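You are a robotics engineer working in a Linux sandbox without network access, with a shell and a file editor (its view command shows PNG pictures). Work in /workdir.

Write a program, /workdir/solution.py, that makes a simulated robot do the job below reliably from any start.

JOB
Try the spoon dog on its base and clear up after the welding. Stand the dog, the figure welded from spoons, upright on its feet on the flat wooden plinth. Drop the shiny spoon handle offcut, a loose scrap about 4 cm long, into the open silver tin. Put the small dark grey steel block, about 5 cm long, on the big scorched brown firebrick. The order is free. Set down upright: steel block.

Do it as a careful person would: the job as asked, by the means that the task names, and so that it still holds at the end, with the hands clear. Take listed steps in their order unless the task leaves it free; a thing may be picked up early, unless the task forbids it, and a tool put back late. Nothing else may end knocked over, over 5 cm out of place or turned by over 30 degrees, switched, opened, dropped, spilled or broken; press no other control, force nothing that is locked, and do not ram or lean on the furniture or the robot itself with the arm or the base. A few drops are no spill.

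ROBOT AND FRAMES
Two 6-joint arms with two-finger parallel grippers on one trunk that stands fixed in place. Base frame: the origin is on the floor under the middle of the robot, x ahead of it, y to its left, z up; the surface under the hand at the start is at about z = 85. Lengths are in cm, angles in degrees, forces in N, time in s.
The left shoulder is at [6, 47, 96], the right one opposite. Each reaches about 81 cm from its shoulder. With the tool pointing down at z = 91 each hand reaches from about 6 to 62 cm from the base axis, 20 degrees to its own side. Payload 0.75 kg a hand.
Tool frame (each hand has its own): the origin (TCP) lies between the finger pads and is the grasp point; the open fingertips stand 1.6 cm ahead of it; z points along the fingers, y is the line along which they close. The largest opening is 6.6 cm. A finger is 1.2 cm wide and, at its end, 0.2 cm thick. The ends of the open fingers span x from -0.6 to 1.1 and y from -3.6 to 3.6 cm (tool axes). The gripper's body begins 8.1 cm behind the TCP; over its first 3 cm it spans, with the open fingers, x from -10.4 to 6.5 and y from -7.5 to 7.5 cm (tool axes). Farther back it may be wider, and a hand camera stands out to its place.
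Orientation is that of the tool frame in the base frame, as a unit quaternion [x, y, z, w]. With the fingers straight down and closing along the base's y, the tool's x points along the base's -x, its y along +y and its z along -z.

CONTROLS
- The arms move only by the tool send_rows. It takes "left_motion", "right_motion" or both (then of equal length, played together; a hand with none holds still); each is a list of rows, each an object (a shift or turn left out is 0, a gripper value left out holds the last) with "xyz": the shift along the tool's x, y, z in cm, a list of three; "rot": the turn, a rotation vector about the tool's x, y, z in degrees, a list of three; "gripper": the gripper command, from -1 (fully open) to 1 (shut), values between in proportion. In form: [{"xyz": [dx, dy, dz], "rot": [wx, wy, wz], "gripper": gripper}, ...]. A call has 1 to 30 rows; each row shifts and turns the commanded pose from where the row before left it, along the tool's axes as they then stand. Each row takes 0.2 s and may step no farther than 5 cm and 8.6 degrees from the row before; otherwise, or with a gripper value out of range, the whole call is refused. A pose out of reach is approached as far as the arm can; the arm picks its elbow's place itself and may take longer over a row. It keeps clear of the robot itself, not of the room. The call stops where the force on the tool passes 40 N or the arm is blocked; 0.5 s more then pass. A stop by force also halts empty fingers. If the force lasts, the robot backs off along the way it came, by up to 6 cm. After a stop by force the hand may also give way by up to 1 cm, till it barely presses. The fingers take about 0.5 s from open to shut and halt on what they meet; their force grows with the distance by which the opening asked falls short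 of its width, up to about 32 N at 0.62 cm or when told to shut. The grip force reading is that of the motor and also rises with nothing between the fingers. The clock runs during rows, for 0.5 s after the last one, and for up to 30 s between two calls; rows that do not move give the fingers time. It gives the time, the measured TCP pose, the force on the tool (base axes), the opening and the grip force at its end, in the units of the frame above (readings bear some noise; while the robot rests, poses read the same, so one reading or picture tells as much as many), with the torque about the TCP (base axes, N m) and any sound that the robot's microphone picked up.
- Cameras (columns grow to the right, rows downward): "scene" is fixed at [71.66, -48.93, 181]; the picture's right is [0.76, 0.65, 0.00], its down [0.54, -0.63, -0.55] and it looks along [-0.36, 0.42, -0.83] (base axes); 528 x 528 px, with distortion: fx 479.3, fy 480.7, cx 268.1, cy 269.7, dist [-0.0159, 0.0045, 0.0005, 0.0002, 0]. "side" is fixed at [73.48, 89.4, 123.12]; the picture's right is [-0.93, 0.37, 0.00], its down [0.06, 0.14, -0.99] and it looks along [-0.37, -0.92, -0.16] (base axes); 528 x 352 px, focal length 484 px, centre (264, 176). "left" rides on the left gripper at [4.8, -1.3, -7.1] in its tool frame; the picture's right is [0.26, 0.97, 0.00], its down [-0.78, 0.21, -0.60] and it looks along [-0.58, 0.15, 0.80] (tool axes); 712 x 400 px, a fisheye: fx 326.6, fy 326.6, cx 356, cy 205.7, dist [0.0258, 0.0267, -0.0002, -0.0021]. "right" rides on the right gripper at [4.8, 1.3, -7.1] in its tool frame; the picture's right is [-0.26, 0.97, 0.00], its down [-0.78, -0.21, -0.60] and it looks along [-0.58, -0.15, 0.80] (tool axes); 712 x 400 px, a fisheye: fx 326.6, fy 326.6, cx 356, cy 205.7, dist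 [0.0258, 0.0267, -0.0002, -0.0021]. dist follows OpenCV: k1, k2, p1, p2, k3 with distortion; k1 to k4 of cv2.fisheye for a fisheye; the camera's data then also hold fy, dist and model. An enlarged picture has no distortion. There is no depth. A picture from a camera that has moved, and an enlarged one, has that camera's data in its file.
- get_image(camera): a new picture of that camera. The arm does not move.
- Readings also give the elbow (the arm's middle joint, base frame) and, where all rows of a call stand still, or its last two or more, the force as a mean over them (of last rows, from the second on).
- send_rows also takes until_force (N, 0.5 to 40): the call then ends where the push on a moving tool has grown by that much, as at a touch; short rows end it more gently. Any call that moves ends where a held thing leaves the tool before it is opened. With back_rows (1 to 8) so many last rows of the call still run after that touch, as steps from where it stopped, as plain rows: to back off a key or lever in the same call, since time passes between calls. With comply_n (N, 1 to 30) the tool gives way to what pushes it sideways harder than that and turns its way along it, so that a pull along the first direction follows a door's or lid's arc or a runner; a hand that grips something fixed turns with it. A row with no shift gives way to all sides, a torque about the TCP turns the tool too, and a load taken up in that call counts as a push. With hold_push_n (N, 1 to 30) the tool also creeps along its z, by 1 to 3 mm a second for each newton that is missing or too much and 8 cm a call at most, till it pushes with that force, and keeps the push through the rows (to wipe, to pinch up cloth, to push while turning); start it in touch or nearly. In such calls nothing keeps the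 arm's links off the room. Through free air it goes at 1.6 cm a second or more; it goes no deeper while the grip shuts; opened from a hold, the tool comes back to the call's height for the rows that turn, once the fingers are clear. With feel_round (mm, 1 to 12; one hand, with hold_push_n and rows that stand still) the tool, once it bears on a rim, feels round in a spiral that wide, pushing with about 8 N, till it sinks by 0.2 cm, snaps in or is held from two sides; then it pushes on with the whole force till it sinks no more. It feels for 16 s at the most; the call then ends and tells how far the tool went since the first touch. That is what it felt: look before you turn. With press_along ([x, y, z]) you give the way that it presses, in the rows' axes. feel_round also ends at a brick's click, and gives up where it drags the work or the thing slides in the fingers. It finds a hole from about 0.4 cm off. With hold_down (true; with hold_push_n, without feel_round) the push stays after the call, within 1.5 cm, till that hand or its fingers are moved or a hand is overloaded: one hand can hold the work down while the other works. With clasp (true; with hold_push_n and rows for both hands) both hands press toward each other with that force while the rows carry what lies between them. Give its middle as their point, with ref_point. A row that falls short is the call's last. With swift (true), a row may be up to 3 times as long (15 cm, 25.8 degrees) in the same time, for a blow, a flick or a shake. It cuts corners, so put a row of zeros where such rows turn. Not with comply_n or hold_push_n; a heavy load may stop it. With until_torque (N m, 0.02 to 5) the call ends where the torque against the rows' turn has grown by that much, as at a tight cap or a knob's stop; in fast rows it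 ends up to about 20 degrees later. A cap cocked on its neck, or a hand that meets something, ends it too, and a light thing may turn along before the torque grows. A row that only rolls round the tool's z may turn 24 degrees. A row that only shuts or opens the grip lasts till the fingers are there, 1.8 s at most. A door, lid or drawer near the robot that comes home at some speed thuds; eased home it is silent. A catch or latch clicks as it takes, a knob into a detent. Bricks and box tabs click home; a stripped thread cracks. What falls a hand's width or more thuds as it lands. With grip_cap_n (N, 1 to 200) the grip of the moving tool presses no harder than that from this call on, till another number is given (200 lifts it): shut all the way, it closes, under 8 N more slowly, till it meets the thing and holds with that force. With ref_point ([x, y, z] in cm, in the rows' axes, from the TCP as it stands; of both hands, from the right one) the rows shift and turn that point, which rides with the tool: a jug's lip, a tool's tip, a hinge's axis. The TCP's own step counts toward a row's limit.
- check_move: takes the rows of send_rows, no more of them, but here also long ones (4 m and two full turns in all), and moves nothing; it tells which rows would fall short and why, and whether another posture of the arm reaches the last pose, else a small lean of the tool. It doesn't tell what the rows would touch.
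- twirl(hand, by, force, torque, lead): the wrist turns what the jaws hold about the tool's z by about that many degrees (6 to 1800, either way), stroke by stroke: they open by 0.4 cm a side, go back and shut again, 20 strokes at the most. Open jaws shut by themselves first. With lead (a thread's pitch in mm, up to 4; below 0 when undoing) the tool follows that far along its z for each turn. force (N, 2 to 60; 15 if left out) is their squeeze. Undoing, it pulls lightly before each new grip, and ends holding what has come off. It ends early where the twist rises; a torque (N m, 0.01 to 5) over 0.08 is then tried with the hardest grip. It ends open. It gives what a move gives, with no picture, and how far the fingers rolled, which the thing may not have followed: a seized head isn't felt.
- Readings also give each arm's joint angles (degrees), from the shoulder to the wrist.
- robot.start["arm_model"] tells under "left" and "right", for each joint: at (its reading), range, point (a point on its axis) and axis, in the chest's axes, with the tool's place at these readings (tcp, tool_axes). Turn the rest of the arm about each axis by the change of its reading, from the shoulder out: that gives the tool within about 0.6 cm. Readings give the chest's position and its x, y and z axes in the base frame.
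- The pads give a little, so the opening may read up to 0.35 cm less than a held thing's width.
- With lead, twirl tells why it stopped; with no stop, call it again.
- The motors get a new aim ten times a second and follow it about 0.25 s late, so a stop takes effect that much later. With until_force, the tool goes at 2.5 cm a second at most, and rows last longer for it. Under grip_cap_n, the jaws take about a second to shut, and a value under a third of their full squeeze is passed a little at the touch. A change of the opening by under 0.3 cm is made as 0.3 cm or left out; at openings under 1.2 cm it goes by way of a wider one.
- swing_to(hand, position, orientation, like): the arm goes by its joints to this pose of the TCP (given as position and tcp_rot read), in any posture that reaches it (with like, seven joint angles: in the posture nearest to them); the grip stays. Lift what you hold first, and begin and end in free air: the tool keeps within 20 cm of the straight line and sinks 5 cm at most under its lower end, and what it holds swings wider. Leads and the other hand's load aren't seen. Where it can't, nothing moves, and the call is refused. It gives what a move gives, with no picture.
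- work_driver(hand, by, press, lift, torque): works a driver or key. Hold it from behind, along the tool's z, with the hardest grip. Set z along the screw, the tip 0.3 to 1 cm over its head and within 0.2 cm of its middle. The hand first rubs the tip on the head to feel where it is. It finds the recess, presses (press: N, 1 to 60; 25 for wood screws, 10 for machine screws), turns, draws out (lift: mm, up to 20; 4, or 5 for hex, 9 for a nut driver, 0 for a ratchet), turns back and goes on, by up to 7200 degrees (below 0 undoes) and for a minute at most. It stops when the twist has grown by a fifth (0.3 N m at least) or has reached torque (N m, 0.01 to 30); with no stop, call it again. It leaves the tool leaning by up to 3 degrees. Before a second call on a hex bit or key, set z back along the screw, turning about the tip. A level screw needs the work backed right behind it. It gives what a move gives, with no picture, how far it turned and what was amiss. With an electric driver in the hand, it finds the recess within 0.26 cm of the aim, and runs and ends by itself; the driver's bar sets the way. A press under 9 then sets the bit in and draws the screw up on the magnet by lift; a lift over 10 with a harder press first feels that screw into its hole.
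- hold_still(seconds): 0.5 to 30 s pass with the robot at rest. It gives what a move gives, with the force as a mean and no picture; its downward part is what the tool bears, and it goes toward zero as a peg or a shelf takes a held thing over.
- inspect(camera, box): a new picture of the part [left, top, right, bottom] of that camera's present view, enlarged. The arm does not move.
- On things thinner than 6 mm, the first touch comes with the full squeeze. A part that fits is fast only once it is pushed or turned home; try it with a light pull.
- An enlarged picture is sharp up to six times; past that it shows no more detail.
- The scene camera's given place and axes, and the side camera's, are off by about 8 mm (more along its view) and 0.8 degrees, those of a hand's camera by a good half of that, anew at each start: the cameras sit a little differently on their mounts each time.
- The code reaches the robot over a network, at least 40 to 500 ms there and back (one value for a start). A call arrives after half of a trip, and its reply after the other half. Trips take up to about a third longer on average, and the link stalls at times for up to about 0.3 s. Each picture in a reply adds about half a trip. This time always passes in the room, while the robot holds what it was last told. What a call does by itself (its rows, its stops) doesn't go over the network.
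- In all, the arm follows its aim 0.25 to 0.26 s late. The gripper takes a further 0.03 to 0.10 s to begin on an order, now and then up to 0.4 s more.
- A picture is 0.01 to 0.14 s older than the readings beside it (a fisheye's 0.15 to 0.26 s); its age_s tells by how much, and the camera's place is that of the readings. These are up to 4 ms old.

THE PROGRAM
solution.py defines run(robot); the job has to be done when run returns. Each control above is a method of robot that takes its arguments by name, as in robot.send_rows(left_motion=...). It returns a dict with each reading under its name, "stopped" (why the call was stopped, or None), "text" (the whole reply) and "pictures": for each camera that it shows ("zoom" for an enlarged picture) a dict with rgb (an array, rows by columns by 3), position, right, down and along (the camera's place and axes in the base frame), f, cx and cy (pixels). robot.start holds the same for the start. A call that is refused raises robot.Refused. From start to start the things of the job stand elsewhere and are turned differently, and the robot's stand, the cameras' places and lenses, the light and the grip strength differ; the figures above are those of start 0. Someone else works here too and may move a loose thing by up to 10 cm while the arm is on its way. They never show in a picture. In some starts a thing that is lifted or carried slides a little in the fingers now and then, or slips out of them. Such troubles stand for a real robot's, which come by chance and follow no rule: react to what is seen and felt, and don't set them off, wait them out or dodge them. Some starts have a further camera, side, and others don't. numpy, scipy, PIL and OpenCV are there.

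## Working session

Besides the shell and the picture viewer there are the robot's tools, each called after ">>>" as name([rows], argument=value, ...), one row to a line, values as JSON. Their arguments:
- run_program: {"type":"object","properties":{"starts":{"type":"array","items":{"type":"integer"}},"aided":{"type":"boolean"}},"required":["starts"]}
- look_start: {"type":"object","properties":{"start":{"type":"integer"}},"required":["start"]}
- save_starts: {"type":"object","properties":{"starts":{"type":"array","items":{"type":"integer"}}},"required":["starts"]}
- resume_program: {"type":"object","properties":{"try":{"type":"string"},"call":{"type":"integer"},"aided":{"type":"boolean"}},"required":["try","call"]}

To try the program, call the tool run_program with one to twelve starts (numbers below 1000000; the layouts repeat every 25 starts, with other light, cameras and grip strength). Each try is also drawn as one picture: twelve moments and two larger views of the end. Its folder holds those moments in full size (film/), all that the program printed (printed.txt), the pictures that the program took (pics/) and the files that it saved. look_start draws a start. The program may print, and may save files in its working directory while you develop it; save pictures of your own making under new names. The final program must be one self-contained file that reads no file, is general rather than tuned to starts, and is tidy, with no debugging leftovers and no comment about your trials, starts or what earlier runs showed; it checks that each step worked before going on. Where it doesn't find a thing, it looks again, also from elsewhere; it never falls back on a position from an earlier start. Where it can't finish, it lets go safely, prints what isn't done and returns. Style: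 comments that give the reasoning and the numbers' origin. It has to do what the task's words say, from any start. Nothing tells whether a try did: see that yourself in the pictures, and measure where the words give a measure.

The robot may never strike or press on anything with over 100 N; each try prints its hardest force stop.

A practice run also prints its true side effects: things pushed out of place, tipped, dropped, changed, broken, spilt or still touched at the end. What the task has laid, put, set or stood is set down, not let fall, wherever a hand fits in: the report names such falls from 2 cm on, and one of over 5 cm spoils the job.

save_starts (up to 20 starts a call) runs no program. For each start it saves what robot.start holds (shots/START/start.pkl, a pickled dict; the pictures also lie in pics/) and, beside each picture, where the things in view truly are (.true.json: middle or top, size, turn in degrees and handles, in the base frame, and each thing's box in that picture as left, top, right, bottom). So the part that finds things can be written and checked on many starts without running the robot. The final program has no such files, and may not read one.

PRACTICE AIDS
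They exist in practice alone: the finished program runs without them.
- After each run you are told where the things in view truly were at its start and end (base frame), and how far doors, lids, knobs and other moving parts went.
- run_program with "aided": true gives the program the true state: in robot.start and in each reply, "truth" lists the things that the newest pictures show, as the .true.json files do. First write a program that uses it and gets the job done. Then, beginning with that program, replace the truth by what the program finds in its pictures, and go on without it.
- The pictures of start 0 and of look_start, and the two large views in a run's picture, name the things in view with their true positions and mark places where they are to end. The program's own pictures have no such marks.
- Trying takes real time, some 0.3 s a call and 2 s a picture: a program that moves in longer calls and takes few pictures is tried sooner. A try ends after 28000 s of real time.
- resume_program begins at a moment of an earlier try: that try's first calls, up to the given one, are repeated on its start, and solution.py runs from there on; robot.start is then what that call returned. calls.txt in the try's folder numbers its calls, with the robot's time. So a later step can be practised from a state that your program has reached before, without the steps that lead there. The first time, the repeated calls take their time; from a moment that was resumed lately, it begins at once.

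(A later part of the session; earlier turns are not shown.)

View /workdir/view/a.png

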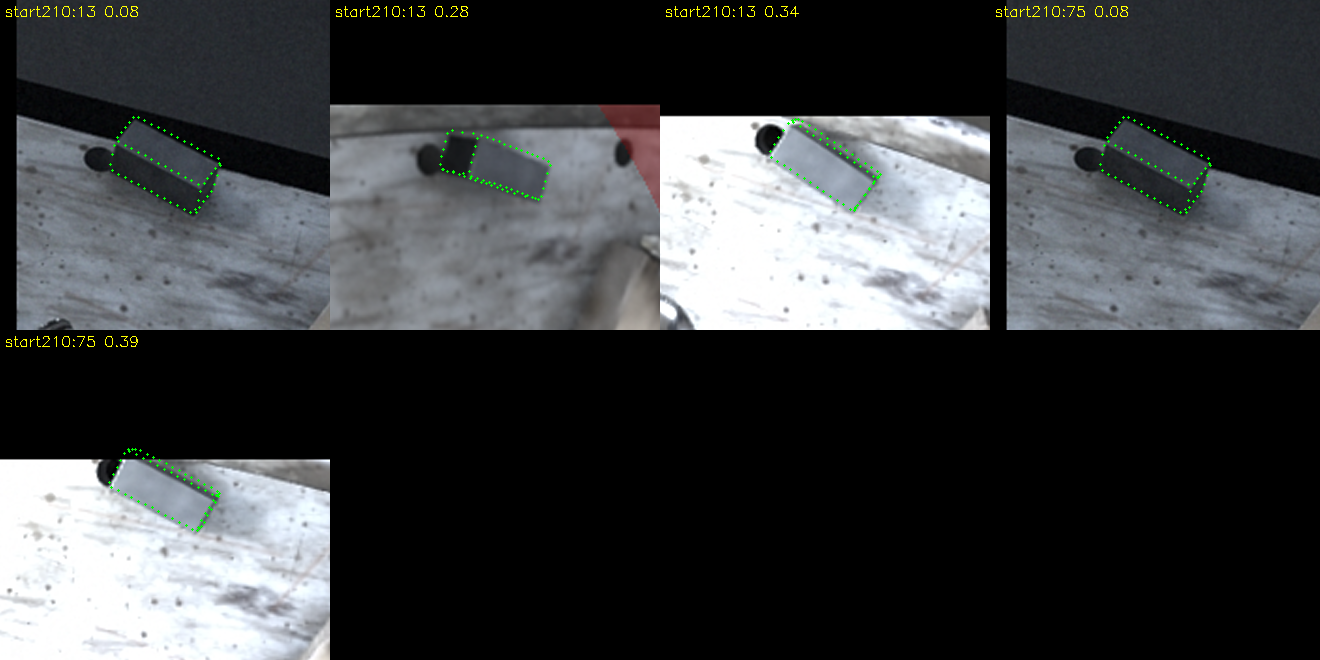

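```bash
cd /workdir && wc -l src/*.py && cat src/a_geometry.py src/b_shapes.py
```

```text
  144 src/a_geometry.py
  215 src/b_shapes.py
  274 src/c_vision.py
  225 src/d_arm.py
  388 src/e_room.py
  238 src/f_plans.py
  364 src/g_job.py
 1848 total
import copy
from collections import namedtuple
from itertools import permutations, product

import cv2
import numpy as np
from scipy.sparse import csr_matrix
from scipy.sparse.csgraph import dijkstra
from scipy.spatial import ConvexHull, cKDTree
from scipy.spatial.transform import Rotation

# ------------------------------------------------------------------ geometry
# Lengths are in cm. A pose is a 4 x 4 matrix. A "twist" is a small shift and a
# small turn (rotation vector, radians) along the base's axes.

X, Y, Z = np.eye(3)


def unit(v):
    return v / np.linalg.norm(v, axis=-1, keepdims=True).clip(1e-9)


def turn(axis, degrees):
    return cv2.Rodrigues(np.radians(degrees) * np.asarray(axis, float))[0]


def pose(position=(0, 0, 0), axes=np.eye(3)):
    T = np.eye(4)
    T[:3, :3], T[:3, 3] = axes, position
    return T


def shifted(T, shift):
    return pose(T[:3, 3] + shift, T[:3, :3])


def apply(T, points):
    return np.asarray(points, float) @ T[:3, :3].T + T[:3, 3]


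def inverse(T):
    return np.linalg.inv(T)


def heading(T):
    return np.degrees(np.arctan2(T[1, 0], T[0, 0]))


def lean(T):
    return np.degrees(np.arccos(min(T[2, 2], 1)))


def twisted(T, twist):
    """The pose T, turned about its own origin and shifted."""
    return pose(T[:3, 3] + twist[:3], cv2.Rodrigues(np.array(twist[3:], float))[0] @ T[:3, :3])


def twist_between(A, B):
    """The twist that takes pose A to pose B."""
    return np.r_[B[:3, 3] - A[:3, 3], Rotation.from_matrix(B[:3, :3] @ A[:3, :3].T).as_rotvec()]


def apart(A, B):
    """Distance (cm) and angle (degrees) between two poses."""
    twist = twist_between(A, B)
    return np.linalg.norm(twist[:3]), np.degrees(np.linalg.norm(twist[3:]))


def line(A, B, step=1.0, degrees=3.0):
    """Poses along the straight way from A (left out) to B."""
    distance, angle = apart(A, B)
    count = int(max(1, np.ceil(distance / step), np.ceil(angle / degrees)))
    twist = twist_between(A, B)
    return [twisted(A, twist * (k + 1) / count) for k in range(count)]


class View:
    """A picture and its camera; frame is the camera's pose (right, down, along)."""

    def __init__(self, picture):
        self.rgb = np.ascontiguousarray(picture["rgb"])
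        u, _, vt = np.linalg.svd(np.column_stack([picture[k] for k in ("right", "down", "along")]))
        self.frame = pose(picture["position"], u @ vt)
        self.focal = np.array([picture["f"], picture.get("fy", picture["f"])], float)
        self.centre = np.array([picture["cx"], picture["cy"]], float)
        self.lens = picture.get("model")
        self.dist = np.array(picture.get("dist", np.zeros(5)), float)
        # The tone has two channels, brightness and warmth (red over blue). In logarithms a
        # contrast is the same in light and in shade; the 30 keeps the grain of the blacks
        # from counting. Warmth is faint and grainy, so it is doubled and smoothed more.
        logs = np.log(self.rgb.astype(np.float32) + 30)
        self.tone = np.dstack([cv2.GaussianBlur(logs.mean(2), (0, 0), 0.7),
                               cv2.GaussianBlur(2 * (logs[..., 0] - logs[..., 2]), (0, 0), 1.3)])
        self.open = np.ones(self.rgb.shape[:2], np.uint8)  # 0 where the robot hides the room
        self.shrunk = {}

    @property
    def eye(self):
        return self.frame[:3, 3]

    def at(self, frame):
        """The same picture, taken from a corrected place."""
        other = copy.copy(self)
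        other.frame = frame
        return other

    def without(self, hulls, margin=2):
        """The same picture, with convex bodies (each a set of points) counted as unseen."""
        other = copy.copy(self)
        hidden = np.zeros_like(self.open)
        for points in hulls:
            cv2.fillConvexPoly(hidden, cv2.convexHull(self.project(points).astype(np.int32)), 1)
        other.open = self.open & (1 - cv2.dilate(hidden, np.ones((2 * margin + 1,) * 2)))
        return other

    def project(self, points):
        q = (np.asarray(points, float) - self.eye) @ self.frame[:3, :3]
        k = self.dist
        if self.lens == "fisheye":
            r = np.hypot(q[..., 0], q[..., 1]) + 1e-9
            angle = np.arctan2(r, q[..., 2])
            a2 = np.minimum(angle, 1.5) ** 2
            xy = q[..., :2] * (angle * (1 + a2 * (k[0] + a2 * (k[1] + a2 * (k[2] + a2 * k[3])))) / r)[..., None]
        else:
            xy = q[..., :2] / np.maximum(q[..., 2:], 1e-3)
            if self.lens == "radial":
                x, y = xy[..., 0], xy[..., 1]
                r2 = np.minimum(x * x + y * y, 1.5)
                gain = 1 + r2 * (k[0] + r2 * (k[1] + r2 * k[4]))
                xy = np.stack([x * gain + 2 * k[2] * x * y + k[3] * (r2 + 2 * x * x),
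                               y * gain + 2 * k[3] * x * y + k[2] * (r2 + 2 * y * y)], -1)
        return (xy * self.focal + self.centre).clip(-1e4, 1e4)

    def sample(self, image, uv):
        """Values of a picture-sized array at the pixels uv (0 outside the picture)."""
        flat = uv.reshape(-1, uv.shape[-2], 2).astype(np.float32)
        values = cv2.remap(image, flat[..., 0], flat[..., 1], cv2.INTER_LINEAR)
        return values.reshape(uv.shape[:-1] + image.shape[2:])

    def shows(self, uv):
        height, width = self.open.shape
        within = (uv > 4).all(-1) & (uv[..., 0] < width - 5) & (uv[..., 1] < height - 5)
        return within & (self.sample(self.open, uv) > 0)

# -------------------------------------------------------------------- shapes
# Shapes and sizes were measured in enlarged pictures; where a thing stands is always
# looked up anew. A shape's frame has its origin under its middle, x along its length.
# An edge is a row of nine numbers: a point, its direction, and a face's normal (the
# edge shows where that face does; zero for an edge that shows from everywhere).

BENCH, PLATE_TOP = 85.0, 87.0  # the welding plate is 2 cm thick


def outline(corners, step, closed=False, facing=(0, 0, 0)):
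    """Edges about step apart along a chain of points."""
    P = np.asarray(corners, float)
    P = np.vstack([P, P[:1]]) if closed else P
    run = np.r_[0, np.cumsum(np.linalg.norm(np.diff(P, axis=0), axis=1))]
    count = max(1, int(round(run[-1] / step)))
    at = (np.arange(count) + 0.5) * run[-1] / count
    i = np.searchsorted(run, at) - 1
    along = unit(P[i + 1] - P[i])
    return np.hstack([P[i] + along * (at - run[i])[:, None], along, np.tile(facing, (count, 1))])


def oval(heel, tip, across, egg=0.0):
    """The rim of a spoon's bowl, which narrows toward the tip; with egg = 0 an ellipse."""
    heel, tip, a = np.array(heel), np.array(tip), np.linspace(0, 2 * np.pi, 72, endpoint=False)
    return (heel + tip) / 2 + np.outer(np.cos(a), tip - heel) / 2 + np.outer(np.sin(a) * (1 - egg * np.cos(a)), across)


def ring(x, y, z, radius):
    return oval((x - radius, y, z), (x + radius, y, z), (0, radius, 0))


def strip(nodes, step):
    """Both edges of a flat handle given by nodes (x, y, z, half width along y)."""
    nodes = np.array(nodes, float)
    return np.vstack([outline(nodes[:, :3] + side * nodes[:, 3:] * Y, step) for side in (-1, 1)])


def mirrored(edges):
    return np.vstack([edges, edges * np.tile([1, -1, 1], edges.shape[1] // 3)])


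def rectangle(length, width):
    return np.array([(-1, -1), (1, -1), (1, 1), (-1, 1)]) * [length / 2, width / 2]


def prism(corners, height, step):
    """The edges of a slab with these corners (anticlockwise)."""
    foot = np.c_[corners, np.zeros(len(corners))]
    edges = []
    for a, b in zip(foot, np.roll(foot, -1, 0)):
        out = unit(np.cross(b - a, Z))
        edges += [outline([a + height * Z, b + height * Z], step), outline([a, b], step, facing=out)]
        edges += [outline([c, c + height * Z], 2 * step, facing=out) for c in (a, b)]
    return np.vstack(edges)


def depth_in(corners, points):
    """How far inside the corners' convex hull the points lie, seen from above."""
    hull = cv2.convexHull(np.asarray(corners)[:, :2].astype(np.float32))[:, 0]
    inward = unit(np.roll(hull, -1, 0) - hull)[:, ::-1] * [-1, 1]
    return (np.asarray(points)[..., :2] @ inward.T - (hull * inward).sum(1)).min(-1)


def filled(corners, z, step):
    """Points all over a convex polygon."""
    P = np.asarray(corners, float)[:, :2]
    grid = np.stack(np.meshgrid(*[np.arange(a + step / 2, b, step) for a, b in zip(P.min(0), P.max(0))]), -1)
    inner = grid.reshape(-1, 2)[depth_in(P, grid.reshape(-1, 2)) > 0]
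    return np.c_[inner, np.full(len(inner), z)]


def border(corners, z, margin, step):
    """Points round a polygon, margin outside it (inside it for a negative margin)."""
    edges = outline(np.c_[corners, np.full(len(corners), z)], step, closed=True)
    return edges[:, :3] + margin * np.cross(edges[:, 3:6], Z)


def carried(T, edges):
    return np.hstack([apply(T, edges[:, :3]), edges[:, 3:6] @ T[:3, :3].T, edges[:, 6:] @ T[:3, :3].T])


Rest = namedtuple("Rest", "frame look")  # a way to lie: the thing's pose in the level frame of its look


class Shape:
    """What a thing looks like and what room it takes.

    parts: convex sets of points that together make up the thing.
    cell: the grid of the search. headings: the range in which to seek.
    enough: the score from which a match is believed.
    cue: a quality in which the thing differs from what is round it, by how much, and
    from which height up.
    """

    def __init__(self, name, edges, parts, cell, headings, enough, cue=None):
        self.name, self.edges, self.parts = name, edges, parts
        self.cell, self.headings, self.enough, self.cue = cell, headings, enough, cue
        self.rests = [Rest(np.eye(4), self)]
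        corners = np.vstack(parts)
        self.soles = corners[corners[:, 2] < 0.25]
        self.radius, self.height = np.hypot(*corners[:, :2].T).max(), corners[:, 2].max()
        self.footprint = cv2.convexHull(corners[:, :2].astype(np.float32))[:, 0].astype(float)
        self.body = np.vstack([edges[:, :3]] + [filled(p, p[:, 2].max(), 1.0) for p in parts])
        self.middle, self.small = self.body.mean(0), self.radius < 4
        outermost = corners[ConvexHull(corners, qhull_options="QJ").vertices]
        self.outermost = outermost[np.unique(np.round(outermost / (self.radius / 6)), axis=0, return_index=True)[1]]
        # Any long edge in the room matches one side of a small thing, but it runs on past the ends.
        length, width = self.footprint.max(0)
        self.beyond = [outline([(end * (length + 0.5), y, z), (end * (length + 2.5), y, z)], 0.3)
                       for end in (-1, 1) for y in np.linspace(-width, width, 5) for z in (0, self.height)
                       if self.small]

    def may_lie(self, down, look=None):
        """Add the rest in which this direction of the thing points down."""
        down = unit(np.array(down, float))
        axes = turn(unit(np.cross(down, -Z)), np.degrees(np.arccos(-down[2])))
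        corners = np.vstack(self.parts) @ axes.T
        frame = pose(-np.r_[(corners.min(0) + corners.max(0))[:2] / 2, corners[:, 2].min()], axes)
        self.rests.append(Rest(frame, look or Shape(
            self.name, carried(frame, self.edges), [apply(frame, part) for part in self.parts],
            self.cell, self.headings, self.enough, self.cue)))

    def rest(self, T):
        """The rest that is nearest to the pose T."""
        return max(self.rests, key=lambda rest: rest.frame[2, :3] @ T[2, :3])

    def resting(self, T, floor):
        """The pose under T in which the thing would lie on a floor at this height."""
        frame = self.rest(T).frame
        level = T @ inverse(frame)
        return pose(np.r_[level[:2, 3], floor], turn(Z, heading(level))) @ frame


def slab(name, corners, height, cell, headings, enough, cue):
    solid = np.vstack([np.c_[corners, np.full(len(corners), z)] for z in (0, height)])
    return Shape(name, prism(corners, height, 2.5 * cell), [solid], cell, headings, enough, cue)


def dome(rim, bulge):
    return np.vstack([rim[::4], (rim[::4] + rim.mean(0)) / 2 + bulge])


def lengths(nodes):
    """The straight lengths of a handle, as parts."""
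    ends = [np.array([(x, y - w, z), (x, y + w, z)]) for x, y, z, w in nodes]
    return [np.vstack(pair) for pair in zip(ends, ends[1:])]


# The dog stands on the rims of two spoon bowls; head and ears are three more.
FOOT = oval((-8.6, 3.0, 0), (-1.79, 3.22, 0), (0.27, 2.04, 0), 0.16)
HEAD = oval((4.89, 0, 11.74), (12.13, 0, 11.14), (0, 2.13, 0), 0.17)
EAR = oval((5.83, 1.28, 12.35), (5.21, 2.53, 16.75), (0.07, 1.36, -0.38), 0.23)
LEG = [(-8.76, 2.65, 0.44, 0.28), (-10.12, 2.41, 2.31, 0.15), (-7.37, 1.61, 7.96, 0.67),
       (-8.76, 1.17, 10.72, 0.81), (-9.39, 1.01, 12.04, 0.42)]
BACK = [(-8.75, 0, 10.59, 0.38), (-7.67, 0, 10.58, 0.67), (-3.07, 0, 10.11, 0.42),
        (2.46, 0, 9.43, 0.24), (3.74, 0, 10.23, 0.29), (4.76, 0, 11.77, 0.28)]
TAIL = [(-9.62, 0, 10.71, 0.13), (-10.96, 0, 12.46, 0.2), (-11.69, 0, 14.43, 0.49),
        (-11.93, 0, 16.63, 0.84), (-12.04, 0, 18.24, 0.54)]
DOG = Shape("spoon dog",
            np.vstack([mirrored(np.vstack([outline(FOOT, 0.6, True), outline(EAR, 0.6, True), strip(LEG, 0.6)])),
                       outline(HEAD, 0.6, True), strip(BACK, 0.6), strip(TAIL, 0.6)]),
            [part * [1, side, 1] for part in [dome(FOOT, 0.9 * Z), dome(EAR, -0.6 * X)] + lengths(LEG)
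             for side in (-1, 1)] + [dome(HEAD, 0.9 * Z)] + lengths(BACK) + lengths(TAIL),
            cell=0.25, headings=(0, 360), enough=0.33)

# The offcut is an arch on its two ends. It glints all over, with plain metal round it.
ARCH = [(-2.18, 0, 0.03, 0.24), (-1.3, 0, 0.66, 0.53), (-0.3, 0, 0.99, 0.57), (1, 0, 0.68, 0.5), (2.1, 0, 0.2, 0.34)]
OFFCUT = Shape("offcut",
               np.vstack([strip(ARCH, 0.22)] + [outline([(x, -w, z), (x, w, z)], 0.22) for x, _, z, w in ARCH[::4]]),
               [np.vstack(lengths(ARCH))], cell=0.12, headings=(0, 360), enough=0.5, cue=("busy", 0.4, 0))

BLOCK = slab("steel block", rectangle(5, 2), 2.4, 0.15, (0, 180), 0.44, ("dark", 0.5, 0))
PLINTH = slab("plinth", rectangle(26, 13), 2.5, 0.35, (0, 180), 0.72, ("warm", 0.8, 0))
BRICK = slab("firebrick", [(-12.24, -1.97), (7.56, -9.42), (12.86, 4.5), (-0.27, 9.54)], 2.87,
             0.35, (0, 360), 0.4, ("warm", 0.25, 2.8))

# How things lie after a fall: the faces of their hulls that are stable under their weight.
for way_down in ((0.62, 0, -0.78), (-0.1, 0.98, 0.17), (-0.1, -0.98, 0.17)):  # on its nose or a side
    DOG.may_lie(way_down)
for way_down in ((0.23, 0, 0.97), (0, 0.98, -0.2)):  # upside down or on edge
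    OFFCUT.may_lie(way_down)
BLOCK.may_lie(Y, slab(BLOCK.name, rectangle(5, 2.4), 2, BLOCK.cell, BLOCK.headings, BLOCK.enough, BLOCK.cue))

TIN_RADIUS, TIN_HEIGHT = 5.0, 11.5
TIN = Shape("tin", outline(ring(0, 0, TIN_HEIGHT, TIN_RADIUS - 0.1), 0.6, True),
            [np.vstack([ring(0, 0, z, TIN_RADIUS)[::3] for z in (0, TIN_HEIGHT)])],
            cell=0.25, headings=(0, 1), enough=0.55)

# The plate's frame lies in its top. It has eight bolt holes and lies about square to the robot.
PLATE_CORNERS = rectangle(30.9, 57.4)
HOLES = [(x, y) for x in (-13.95, 13.8) for y in (-23.33, -8.0, 6.5, 20.6)]
PLATE = Shape("welding plate",
              np.vstack([outline(ring(x, y, 0, 0.8), 0.45, True) for x, y in HOLES]
                        + [prism(PLATE_CORNERS, 2, 1.3) - [0, 0, 2, 0, 0, 0, 0, 0, 0]]),
              [np.c_[PLATE_CORNERS, np.zeros(4)]], cell=0.25, headings=(-20, 20), enough=0.35)


def finger_edges(gap):
    """The fingers' outline as a hand camera sees it: tip, inner and outer edge (tool frame)."""
    one = np.vstack([outline([(0.88, 0, 1.62), (-0.08, 0, 1.62)], 0.14),
                     outline([(-0.08, 0, 1.62), (-1.76, 0.46, -3)], 0.2),
                     outline([(0.88, 0.2, 1.62), (1.6, 1.75, -2)], 0.17)])
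    one[:, 1] += gap / 2
    return mirrored(one)


def finger_parts(gap):
    """Each finger as two convex parts, a wedge and the knuckle on its camera side."""
    wedge = [(x, y, 1.62) for x in (-0.08, 0.88) for y in (0, 0.2)]
    wedge += [(x, y, -7) for x in (-3.2, 2.6) for y in (0.85, 3.9)]
    knuckle = np.vstack([oval((1.0, y, -5.4), (3.45, y, -5.4), (0, 0, 1.25))[::6] for y in (0.65, 2.8)])
    knuckle = np.vstack([knuckle, [(1.9, 0.55, -3.6), (1.9, 2.6, -3.6)]])
    return [(part + gap / 2 * Y) * [1, side, 1] for part in (np.array(wedge), knuckle) for side in (-1, 1)]
```

```bash
cd /workdir && cat src/c_vision.py
```

```text
# -------------------------------------------------------------------- vision


def faces(view, edges):
    return ((view.eye - edges[:, :3]) * edges[:, 6:]).sum(1) >= 0


def fit_edges(scene, guess, spread, reach, finest=0.06):
    """Adjust the numbers x until the model edges lie on edges in the pictures.

    scene(x) gives pairs of a view and edges. The edge strength is sampled across each
    model edge, up to reach cm away, and a narrowing window picks what counts, so that
    glints and shadows pull little. spread says how far x may be from the guess.
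    """
    guess, spread = np.asarray(guess, float), np.asarray(spread, float)
    x = guess.copy()
    for span in np.geomspace(reach, max(4 * finest, reach / 4), 3):
        across = np.linspace(-span, span, 41 if span < 0.6 else 61)
        nudged = [scene(x + 1e-3 * e) for e in np.eye(len(x))]
        slopes, strengths = [], []
        for k, (view, edges) in enumerate(scene(x)):
            uv = view.project(edges[:, :3])
            along = unit(view.project(edges[:, :3] + 0.01 * edges[:, 3:6]) - uv)
            normal = along[:, ::-1] * [-1, 1]
            per_cm = view.focal[0] / np.linalg.norm(edges[:, :3] - view.eye, axis=1)
            slopes.append(np.stack([((n[k][0].project(n[k][1][:, :3]) - uv) * normal).sum(1) / per_cm / 1e-3
                                    for n in nudged], 1))
            spots = uv[:, None] + normal[:, None] * (across * per_cm[:, None])[..., None]
            step = sum(view.sample(view.tone, spots + (a * along + normal)[:, None])
                       - view.sample(view.tone, spots + (a * along - normal)[:, None]) for a in (-2, 0, 2))
            step = np.linalg.norm(step, axis=-1) / 3
            # A step of 0.12 (12 %) stands clear of grain and mottle; more adds little.
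            strength = step ** 2 / (step ** 2 + 0.12 ** 2) * np.sqrt(step + 0.05)
            strengths.append(strength * view.shows(spots) * faces(view, edges)[:, None])
        J, strength, change = np.vstack(slopes), np.vstack(strengths), np.zeros(len(x))
        for width in np.geomspace(span / 2, max(finest, span / 8), 12):
            window = np.exp(-0.5 * ((across - (J @ change)[:, None]) / width) ** 2)
            pull = window * strength
            support = pull.sum(1) / window.sum(1).clip(1e-6)
            aim = (pull * across).sum(1) / pull.sum(1).clip(1e-9)
            weight = support / (support + 0.03) / (2 * width) ** 2
            change = np.linalg.solve(J.T @ (J * weight[:, None]) + np.diag(spread ** -2.0),
                                     J.T @ (weight * aim) + (guess - x) / spread ** 2)
        x = x + change
    return x


def edge_field(tone, faint=0.12):
    """Edge strength (0 to 1) as a complex number at twice the angle of the edge's normal."""
    slope = cv2.Sobel(tone, cv2.CV_32F, 1, 0, scale=0.25) + 1j * cv2.Sobel(tone, cv2.CV_32F, 0, 1, scale=0.25)
    square = (slope * slope).sum(2)
    return (square / (np.abs(square) + faint ** 2)).astype(np.complex64)


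def quality(name, tone):
    if name == "dark":
        return -tone[..., 0]
    if name == "warm":
        return np.ascontiguousarray(tone[..., 1])
    return cv2.GaussianBlur(np.abs(edge_field(tone, 0.25)), (0, 0), 1.5)


def search(shape, views, floor, spots, count):
    """The likeliest poses of a shape that stands at height floor, on one of the spots.

    The pictures are redrawn as seen from straight above at each height at which the
    shape has level edges; there every place and heading can be scored by shifting.
    The spots are points 1 cm apart.
    """
    cell, low = shape.cell, spots[:, :2].min(0) - 0.5
    pad = int((shape.radius + 3) / cell)
    size = ((spots[:, :2].max(0) + 0.5 - low) / cell).astype(int) + 1
    xs, ys = (low[k] + cell * np.arange(-pad, size[k] + pad) for k in (0, 1))
    grid = np.stack(np.broadcast_arrays(xs, ys[:, None], floor), -1)

    near = cKDTree(spots[:, :2]).query(grid[..., :2], p=np.inf, distance_upper_bound=0.6)[0] < 1

    def from_above(z, measure):
        total, weight = 0, np.zeros(grid.shape[:2], np.float32)
        for view in views:
            uv = view.project(grid + z * Z)
            shown = cv2.erode(view.shows(uv).astype(np.uint8), np.ones((3, 3))) > 0
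            if shown.any():
                values = measure(view.sample(view.tone, uv))
                if not np.iscomplexobj(values):  # each camera has its own brightness and cast
                    values = values - np.median(values[shown & near] if (shown & near).any() else values[shown])
                total, weight = total + values * shown, weight + shown
        return total / np.maximum(weight, 1)

    def gathered(fields, points):
        total = np.zeros(size[::-1], np.float32)
        for field, (i, j) in zip(fields, np.round(points[:, :2] / cell).astype(int) + pad):
            total += field[j:j + size[1], i:i + size[0]]
        return total / len(points)

    edges = shape.edges[np.abs(shape.edges[:, 5]) < 0.65]
    levels = np.round(edges[:, 2] / (2.5 * cell))
    responses = {}
    for level in set(levels):
        field = from_above(edges[levels == level, 2].mean(), edge_field)
        responses[level] = [cv2.GaussianBlur(-(field * np.exp(-1j * k * np.pi / 4)).real.astype(np.float32),
                                             (0, 0), 0.8) for k in range(8)]
    if shape.cue:
        name, contrast, lowest = shape.cue
        # A solid covers its own footprint at every height; beside it, one height shows past it.
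        cover = np.tanh(np.minimum(*(from_above(z, lambda tone: quality(name, tone))
                                     for z in (lowest, shape.height))) / contrast)
        inner, outer = (border(shape.footprint, 0, k * cell, 6 * cell) for k in (-3, 4))

    best, best_turn = np.full(size[::-1], -1.0), np.zeros(size[::-1])
    sight = views[-1].eye - spots.mean(0)
    for angle in np.arange(*shape.headings, np.degrees(2 * cell / shape.radius)):
        T = pose(axes=turn(Z, angle))
        E = carried(T, edges)
        shown = E[:, 6:] @ sight >= 0
        ways = np.round(np.arctan2(E[:, 4], E[:, 3]) * 8 / np.pi).astype(int) % 8
        score = gathered([responses[level][k] for level, k in zip(levels[shown], ways[shown])], E[shown])
        if shape.cue:
            score += 0.7 * (gathered([cover] * len(inner), apply(T, inner))
                            - gathered([cover] * len(outer), apply(T, outer)))
        best_turn[score > best] = angle
        best = np.maximum(best, score)
    best[~near[pad:-pad, pad:-pad]] = -2
    found = []
    for _ in range(count):
        j, i = np.unravel_index(best.argmax(), best.shape)
        found.append(pose((low[0] + i * cell, low[1] + j * cell, floor), turn(Z, best_turn[j, i])))
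        cv2.circle(best, (int(i), int(j)), 8, -2.0, -1)
    return found


def score(shape, views, T):
    """How well the pictures show the shape at the pose T: about 0 for not at all, 1 at best."""
    edges, total, seen = carried(T, shape.edges), 0.0, 0.0
    for view in views:
        uv = view.project(edges[:, :3])
        shown = view.shows(uv) & faces(view, edges)
        if shown.sum() < 5:
            continue
        # The picture is judged at about the coarseness of the shape's own grid.
        per_cell = shape.cell * view.focal[0] / np.linalg.norm(T[:3, 3] - view.eye)
        shrink = 2 ** min(0, np.round(3 * np.log2(1.5 / per_cell)) / 3)
        if shrink not in view.shrunk:
            tone = cv2.resize(view.tone, None, fx=shrink, fy=shrink, interpolation=cv2.INTER_AREA)
            view.shrunk[shrink] = tone, edge_field(tone)[..., None].view(np.float32)
        tone, field = view.shrunk[shrink]

        def agreement(E):
            at = view.project(E[..., :3])
            along = unit(view.project(E[..., :3] + 0.01 * E[..., 3:6]) - at) @ [1, 1j]
            return -(view.sample(field, (at + 0.5) * shrink - 0.5) @ [1, 1j] * along.conj() ** 2).real

        value = agreement(edges)[shown].mean()
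        if shape.cue:
            name, contrast, lowest = shape.cue
            corners = shape.parts[0][shape.parts[0][:, 2] >= lowest]
            hull = cv2.convexHull(view.project(apply(T, corners)).astype(np.float32))[:, 0]
            rims = [border(hull, 0, k * per_cell, 2 * per_cell)[:, :2] for k in (-2, 5)]
            rims = [rim[view.shows(rim)] for rim in rims]
            if all(len(rim) for rim in rims):
                on, off = (view.sample(quality(name, tone), (rim + 0.5) * shrink - 0.5) for rim in rims)
                value = (value + 0.7 * np.tanh(2 * (on[:, None] - off) / contrast).mean()) / 1.7
        if shape.small:
            runs = np.array([carried(T, run) for run in shape.beyond])
            ends = (agreement(runs) * view.shows(view.project(runs[..., :3]))).mean(1).reshape(2, -1).max(1)
            value -= 0.5 * (ends - 0.3).clip(0).mean()
        share = shown.sum() / faces(view, edges).sum()
        total, seen = total + value * share, seen + share
    return total / max(seen, 0.7)  # what is mostly hidden cannot score in full


def settle(shape, views, T, spread=(1, 1, 0.03, 1e-3, 1e-3, 0.2), reach=None):
    """The pose near T that fits the pictures best; by default the thing stays level."""
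    x = fit_edges(lambda x: [(view, carried(twisted(T, x), shape.edges)) for view in views],
                  np.zeros(6), spread, reach or 3 * shape.cell)
    return twisted(T, x)


class Bench:
    """The welding plate and the bench round it, as a map of their stains and scratches.

    The fixed camera draws the map. Matching a hand picture with it tells where that
    hand really is, which the motors' readings do only to a centimetre and some degrees.
    """

    CELL = 0.1

    def __init__(self, plate):
        self.plate = plate
        self.corners = apply(plate, PLATE.parts[0])
        self.rear = self.corners[:, 0].min() - 0.5  # the bench ends just behind the plate
        self.low = np.array([self.rear, plate[1, 3] - 55])
        xs, ys = (self.low[k] + np.arange(0, extent, self.CELL) for k, extent in enumerate((62, 110)))
        self.grid = np.stack(np.broadcast_arrays(xs, ys[:, None], 0.0), -1)
        self.grid[..., 2] = self.height(self.grid)
        self.marks = self.known = None

    def height(self, points):
        return np.where(depth_in(self.corners, points) > 0, PLATE_TOP, BENCH)

    def texture(self, view, grid):
        """Marks between 1 and 6 mm in size as seen from above, and where they are seen."""
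        uv = view.project(grid)
        shown = view.shows(uv).astype(np.float32)
        grey = view.sample(view.tone, uv)[..., 0] * shown
        fine, coarse = (cv2.GaussianBlur(grey, (0, 0), s) / cv2.GaussianBlur(shown, (0, 0), s).clip(1e-3)
                        for s in (0.8, 6))
        return np.tanh((fine - coarse) / 0.12) * shown, shown

    def draw(self, views):
        marks, shown = np.sum([self.texture(view, self.grid) for view in views], 0)
        self.marks, self.known = marks / shown.clip(1), shown.clip(0, 1)

    def matches(self, view, half, reach):
        """Points of the map, the pixels at which the view shows them, and how alike they look."""
        h, r = int(half / self.CELL), int(reach / self.CELL)
        foot = ((view.eye[:2] - self.low) / self.CELL).astype(int)
        span = int(min(1.6 * (view.eye[2] - PLATE_TOP) + 8, 45) / self.CELL)  # beyond, the view is too flat
        window = tuple(slice(max(0, c - span), max(1, c + span)) for c in foot[::-1])
        grid, marks, known = self.grid[window], self.marks[window], self.known[window]
        seen, shown = (np.pad(a, r) for a in self.texture(view, grid))
        seen += np.random.default_rng(0).normal(0, 0.01, seen.shape).astype(np.float32)  # no flat patch may match
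        found = []
        for i in range(h, marks.shape[0] - h, h):
            for j in range(h, marks.shape[1] - h, h):
                patch, area = np.s_[i - h:i + h + 1, j - h:j + h + 1], np.s_[i - h:i + h + 2 * r + 1, j - h:j + h + 2 * r + 1]
                if known[patch].mean() < 0.75 or shown[area].mean() < 0.5:
                    continue
                m = cv2.matchTemplate(seen[area], marks[patch], cv2.TM_CCOEFF_NORMED)
                _, top, _, (u, v) = cv2.minMaxLoc(m)
                if top > 0.35 and 0 < u < 2 * r and 0 < v < 2 * r:
                    shift = [at - r + (b - a) / (4 * top - 2 * a - 2 * b + 1e-9)
                             for at, a, b in ((u, m[v, u - 1], m[v, u + 1]), (v, m[v - 1, u], m[v + 1, u]))]
                    found.append(np.r_[grid[i, j], grid[i, j] + np.r_[shift, 0] * self.CELL, top])
        found = np.array(found).reshape(-1, 7)
        return found[:, :3], view.project(found[:, 3:6]), found[:, 6]

    def locate(self, view, mount, tool, doubt):
        """The tool's true pose and its covariance, from a guess with covariance doubt; or None."""
        def camera(x):
            return view.at(twisted(tool, x) @ mount)

        x, prior, dice = np.zeros(6), np.linalg.inv(doubt), np.random.default_rng(0)
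        wide = np.clip(4 * np.sqrt(doubt[0, 0] + doubt[1, 1] + 25 ** 2 * np.trace(doubt[3:, 3:])), 2, 7)
        for half, reach, slack in ((2.0, wide, 0.4), (1.6, 1.5, 0.2), (1.3, 0.6, 0.1)):
            points, pixels, alike = self.matches(camera(x), half, reach)
            if len(points) < 8:
                return None
            per_cm = view.focal[0] / np.linalg.norm(points - camera(x).eye, axis=1, keepdims=True)

            def misses(x):
                miss = (camera(x).project(points) - pixels) / per_cm
                return miss, np.stack([((camera(x + 1e-4 * e).project(points) - pixels) / per_cm - miss) / 1e-4
                                       for e in np.eye(6)], -1)

            if reach == wide:  # many matches are wrong at first: try threes, keep the one most agree with
                miss, J = misses(x)
                trials = []
                for _ in range(500):
                    three = dice.choice(len(points), 3, replace=False, p=alike ** 3 / (alike ** 3).sum())
                    A = J[three].reshape(6, 6) / 0.25
                    trials.append(np.linalg.solve(A.T @ A + prior, -A.T @ miss[three].ravel() / 0.25))
                x = max(trials, key=lambda d: alike @ np.exp(-((miss + J @ d) ** 2).sum(1) / (2 * slack ** 2))
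                        - 0.1 * d @ prior @ d)
            for _ in range(8):
                miss, J = misses(x)
                weight = (alike / (1 + (miss ** 2).sum(1) / slack ** 2) / slack) ** 2
                H = np.einsum("n,nai,naj->ij", weight, J, J) + prior
                x = x - np.linalg.solve(H, np.einsum("n,nai,na->i", weight, J, miss) + prior @ x)
        agreeing = (np.linalg.norm(miss, axis=1) < 1.5 * slack).sum()
        self.debug = agreeing, len(points)
        return (twisted(tool, x), np.linalg.inv(H)) if agreeing >= max(12, 0.4 * len(points)) else None
```

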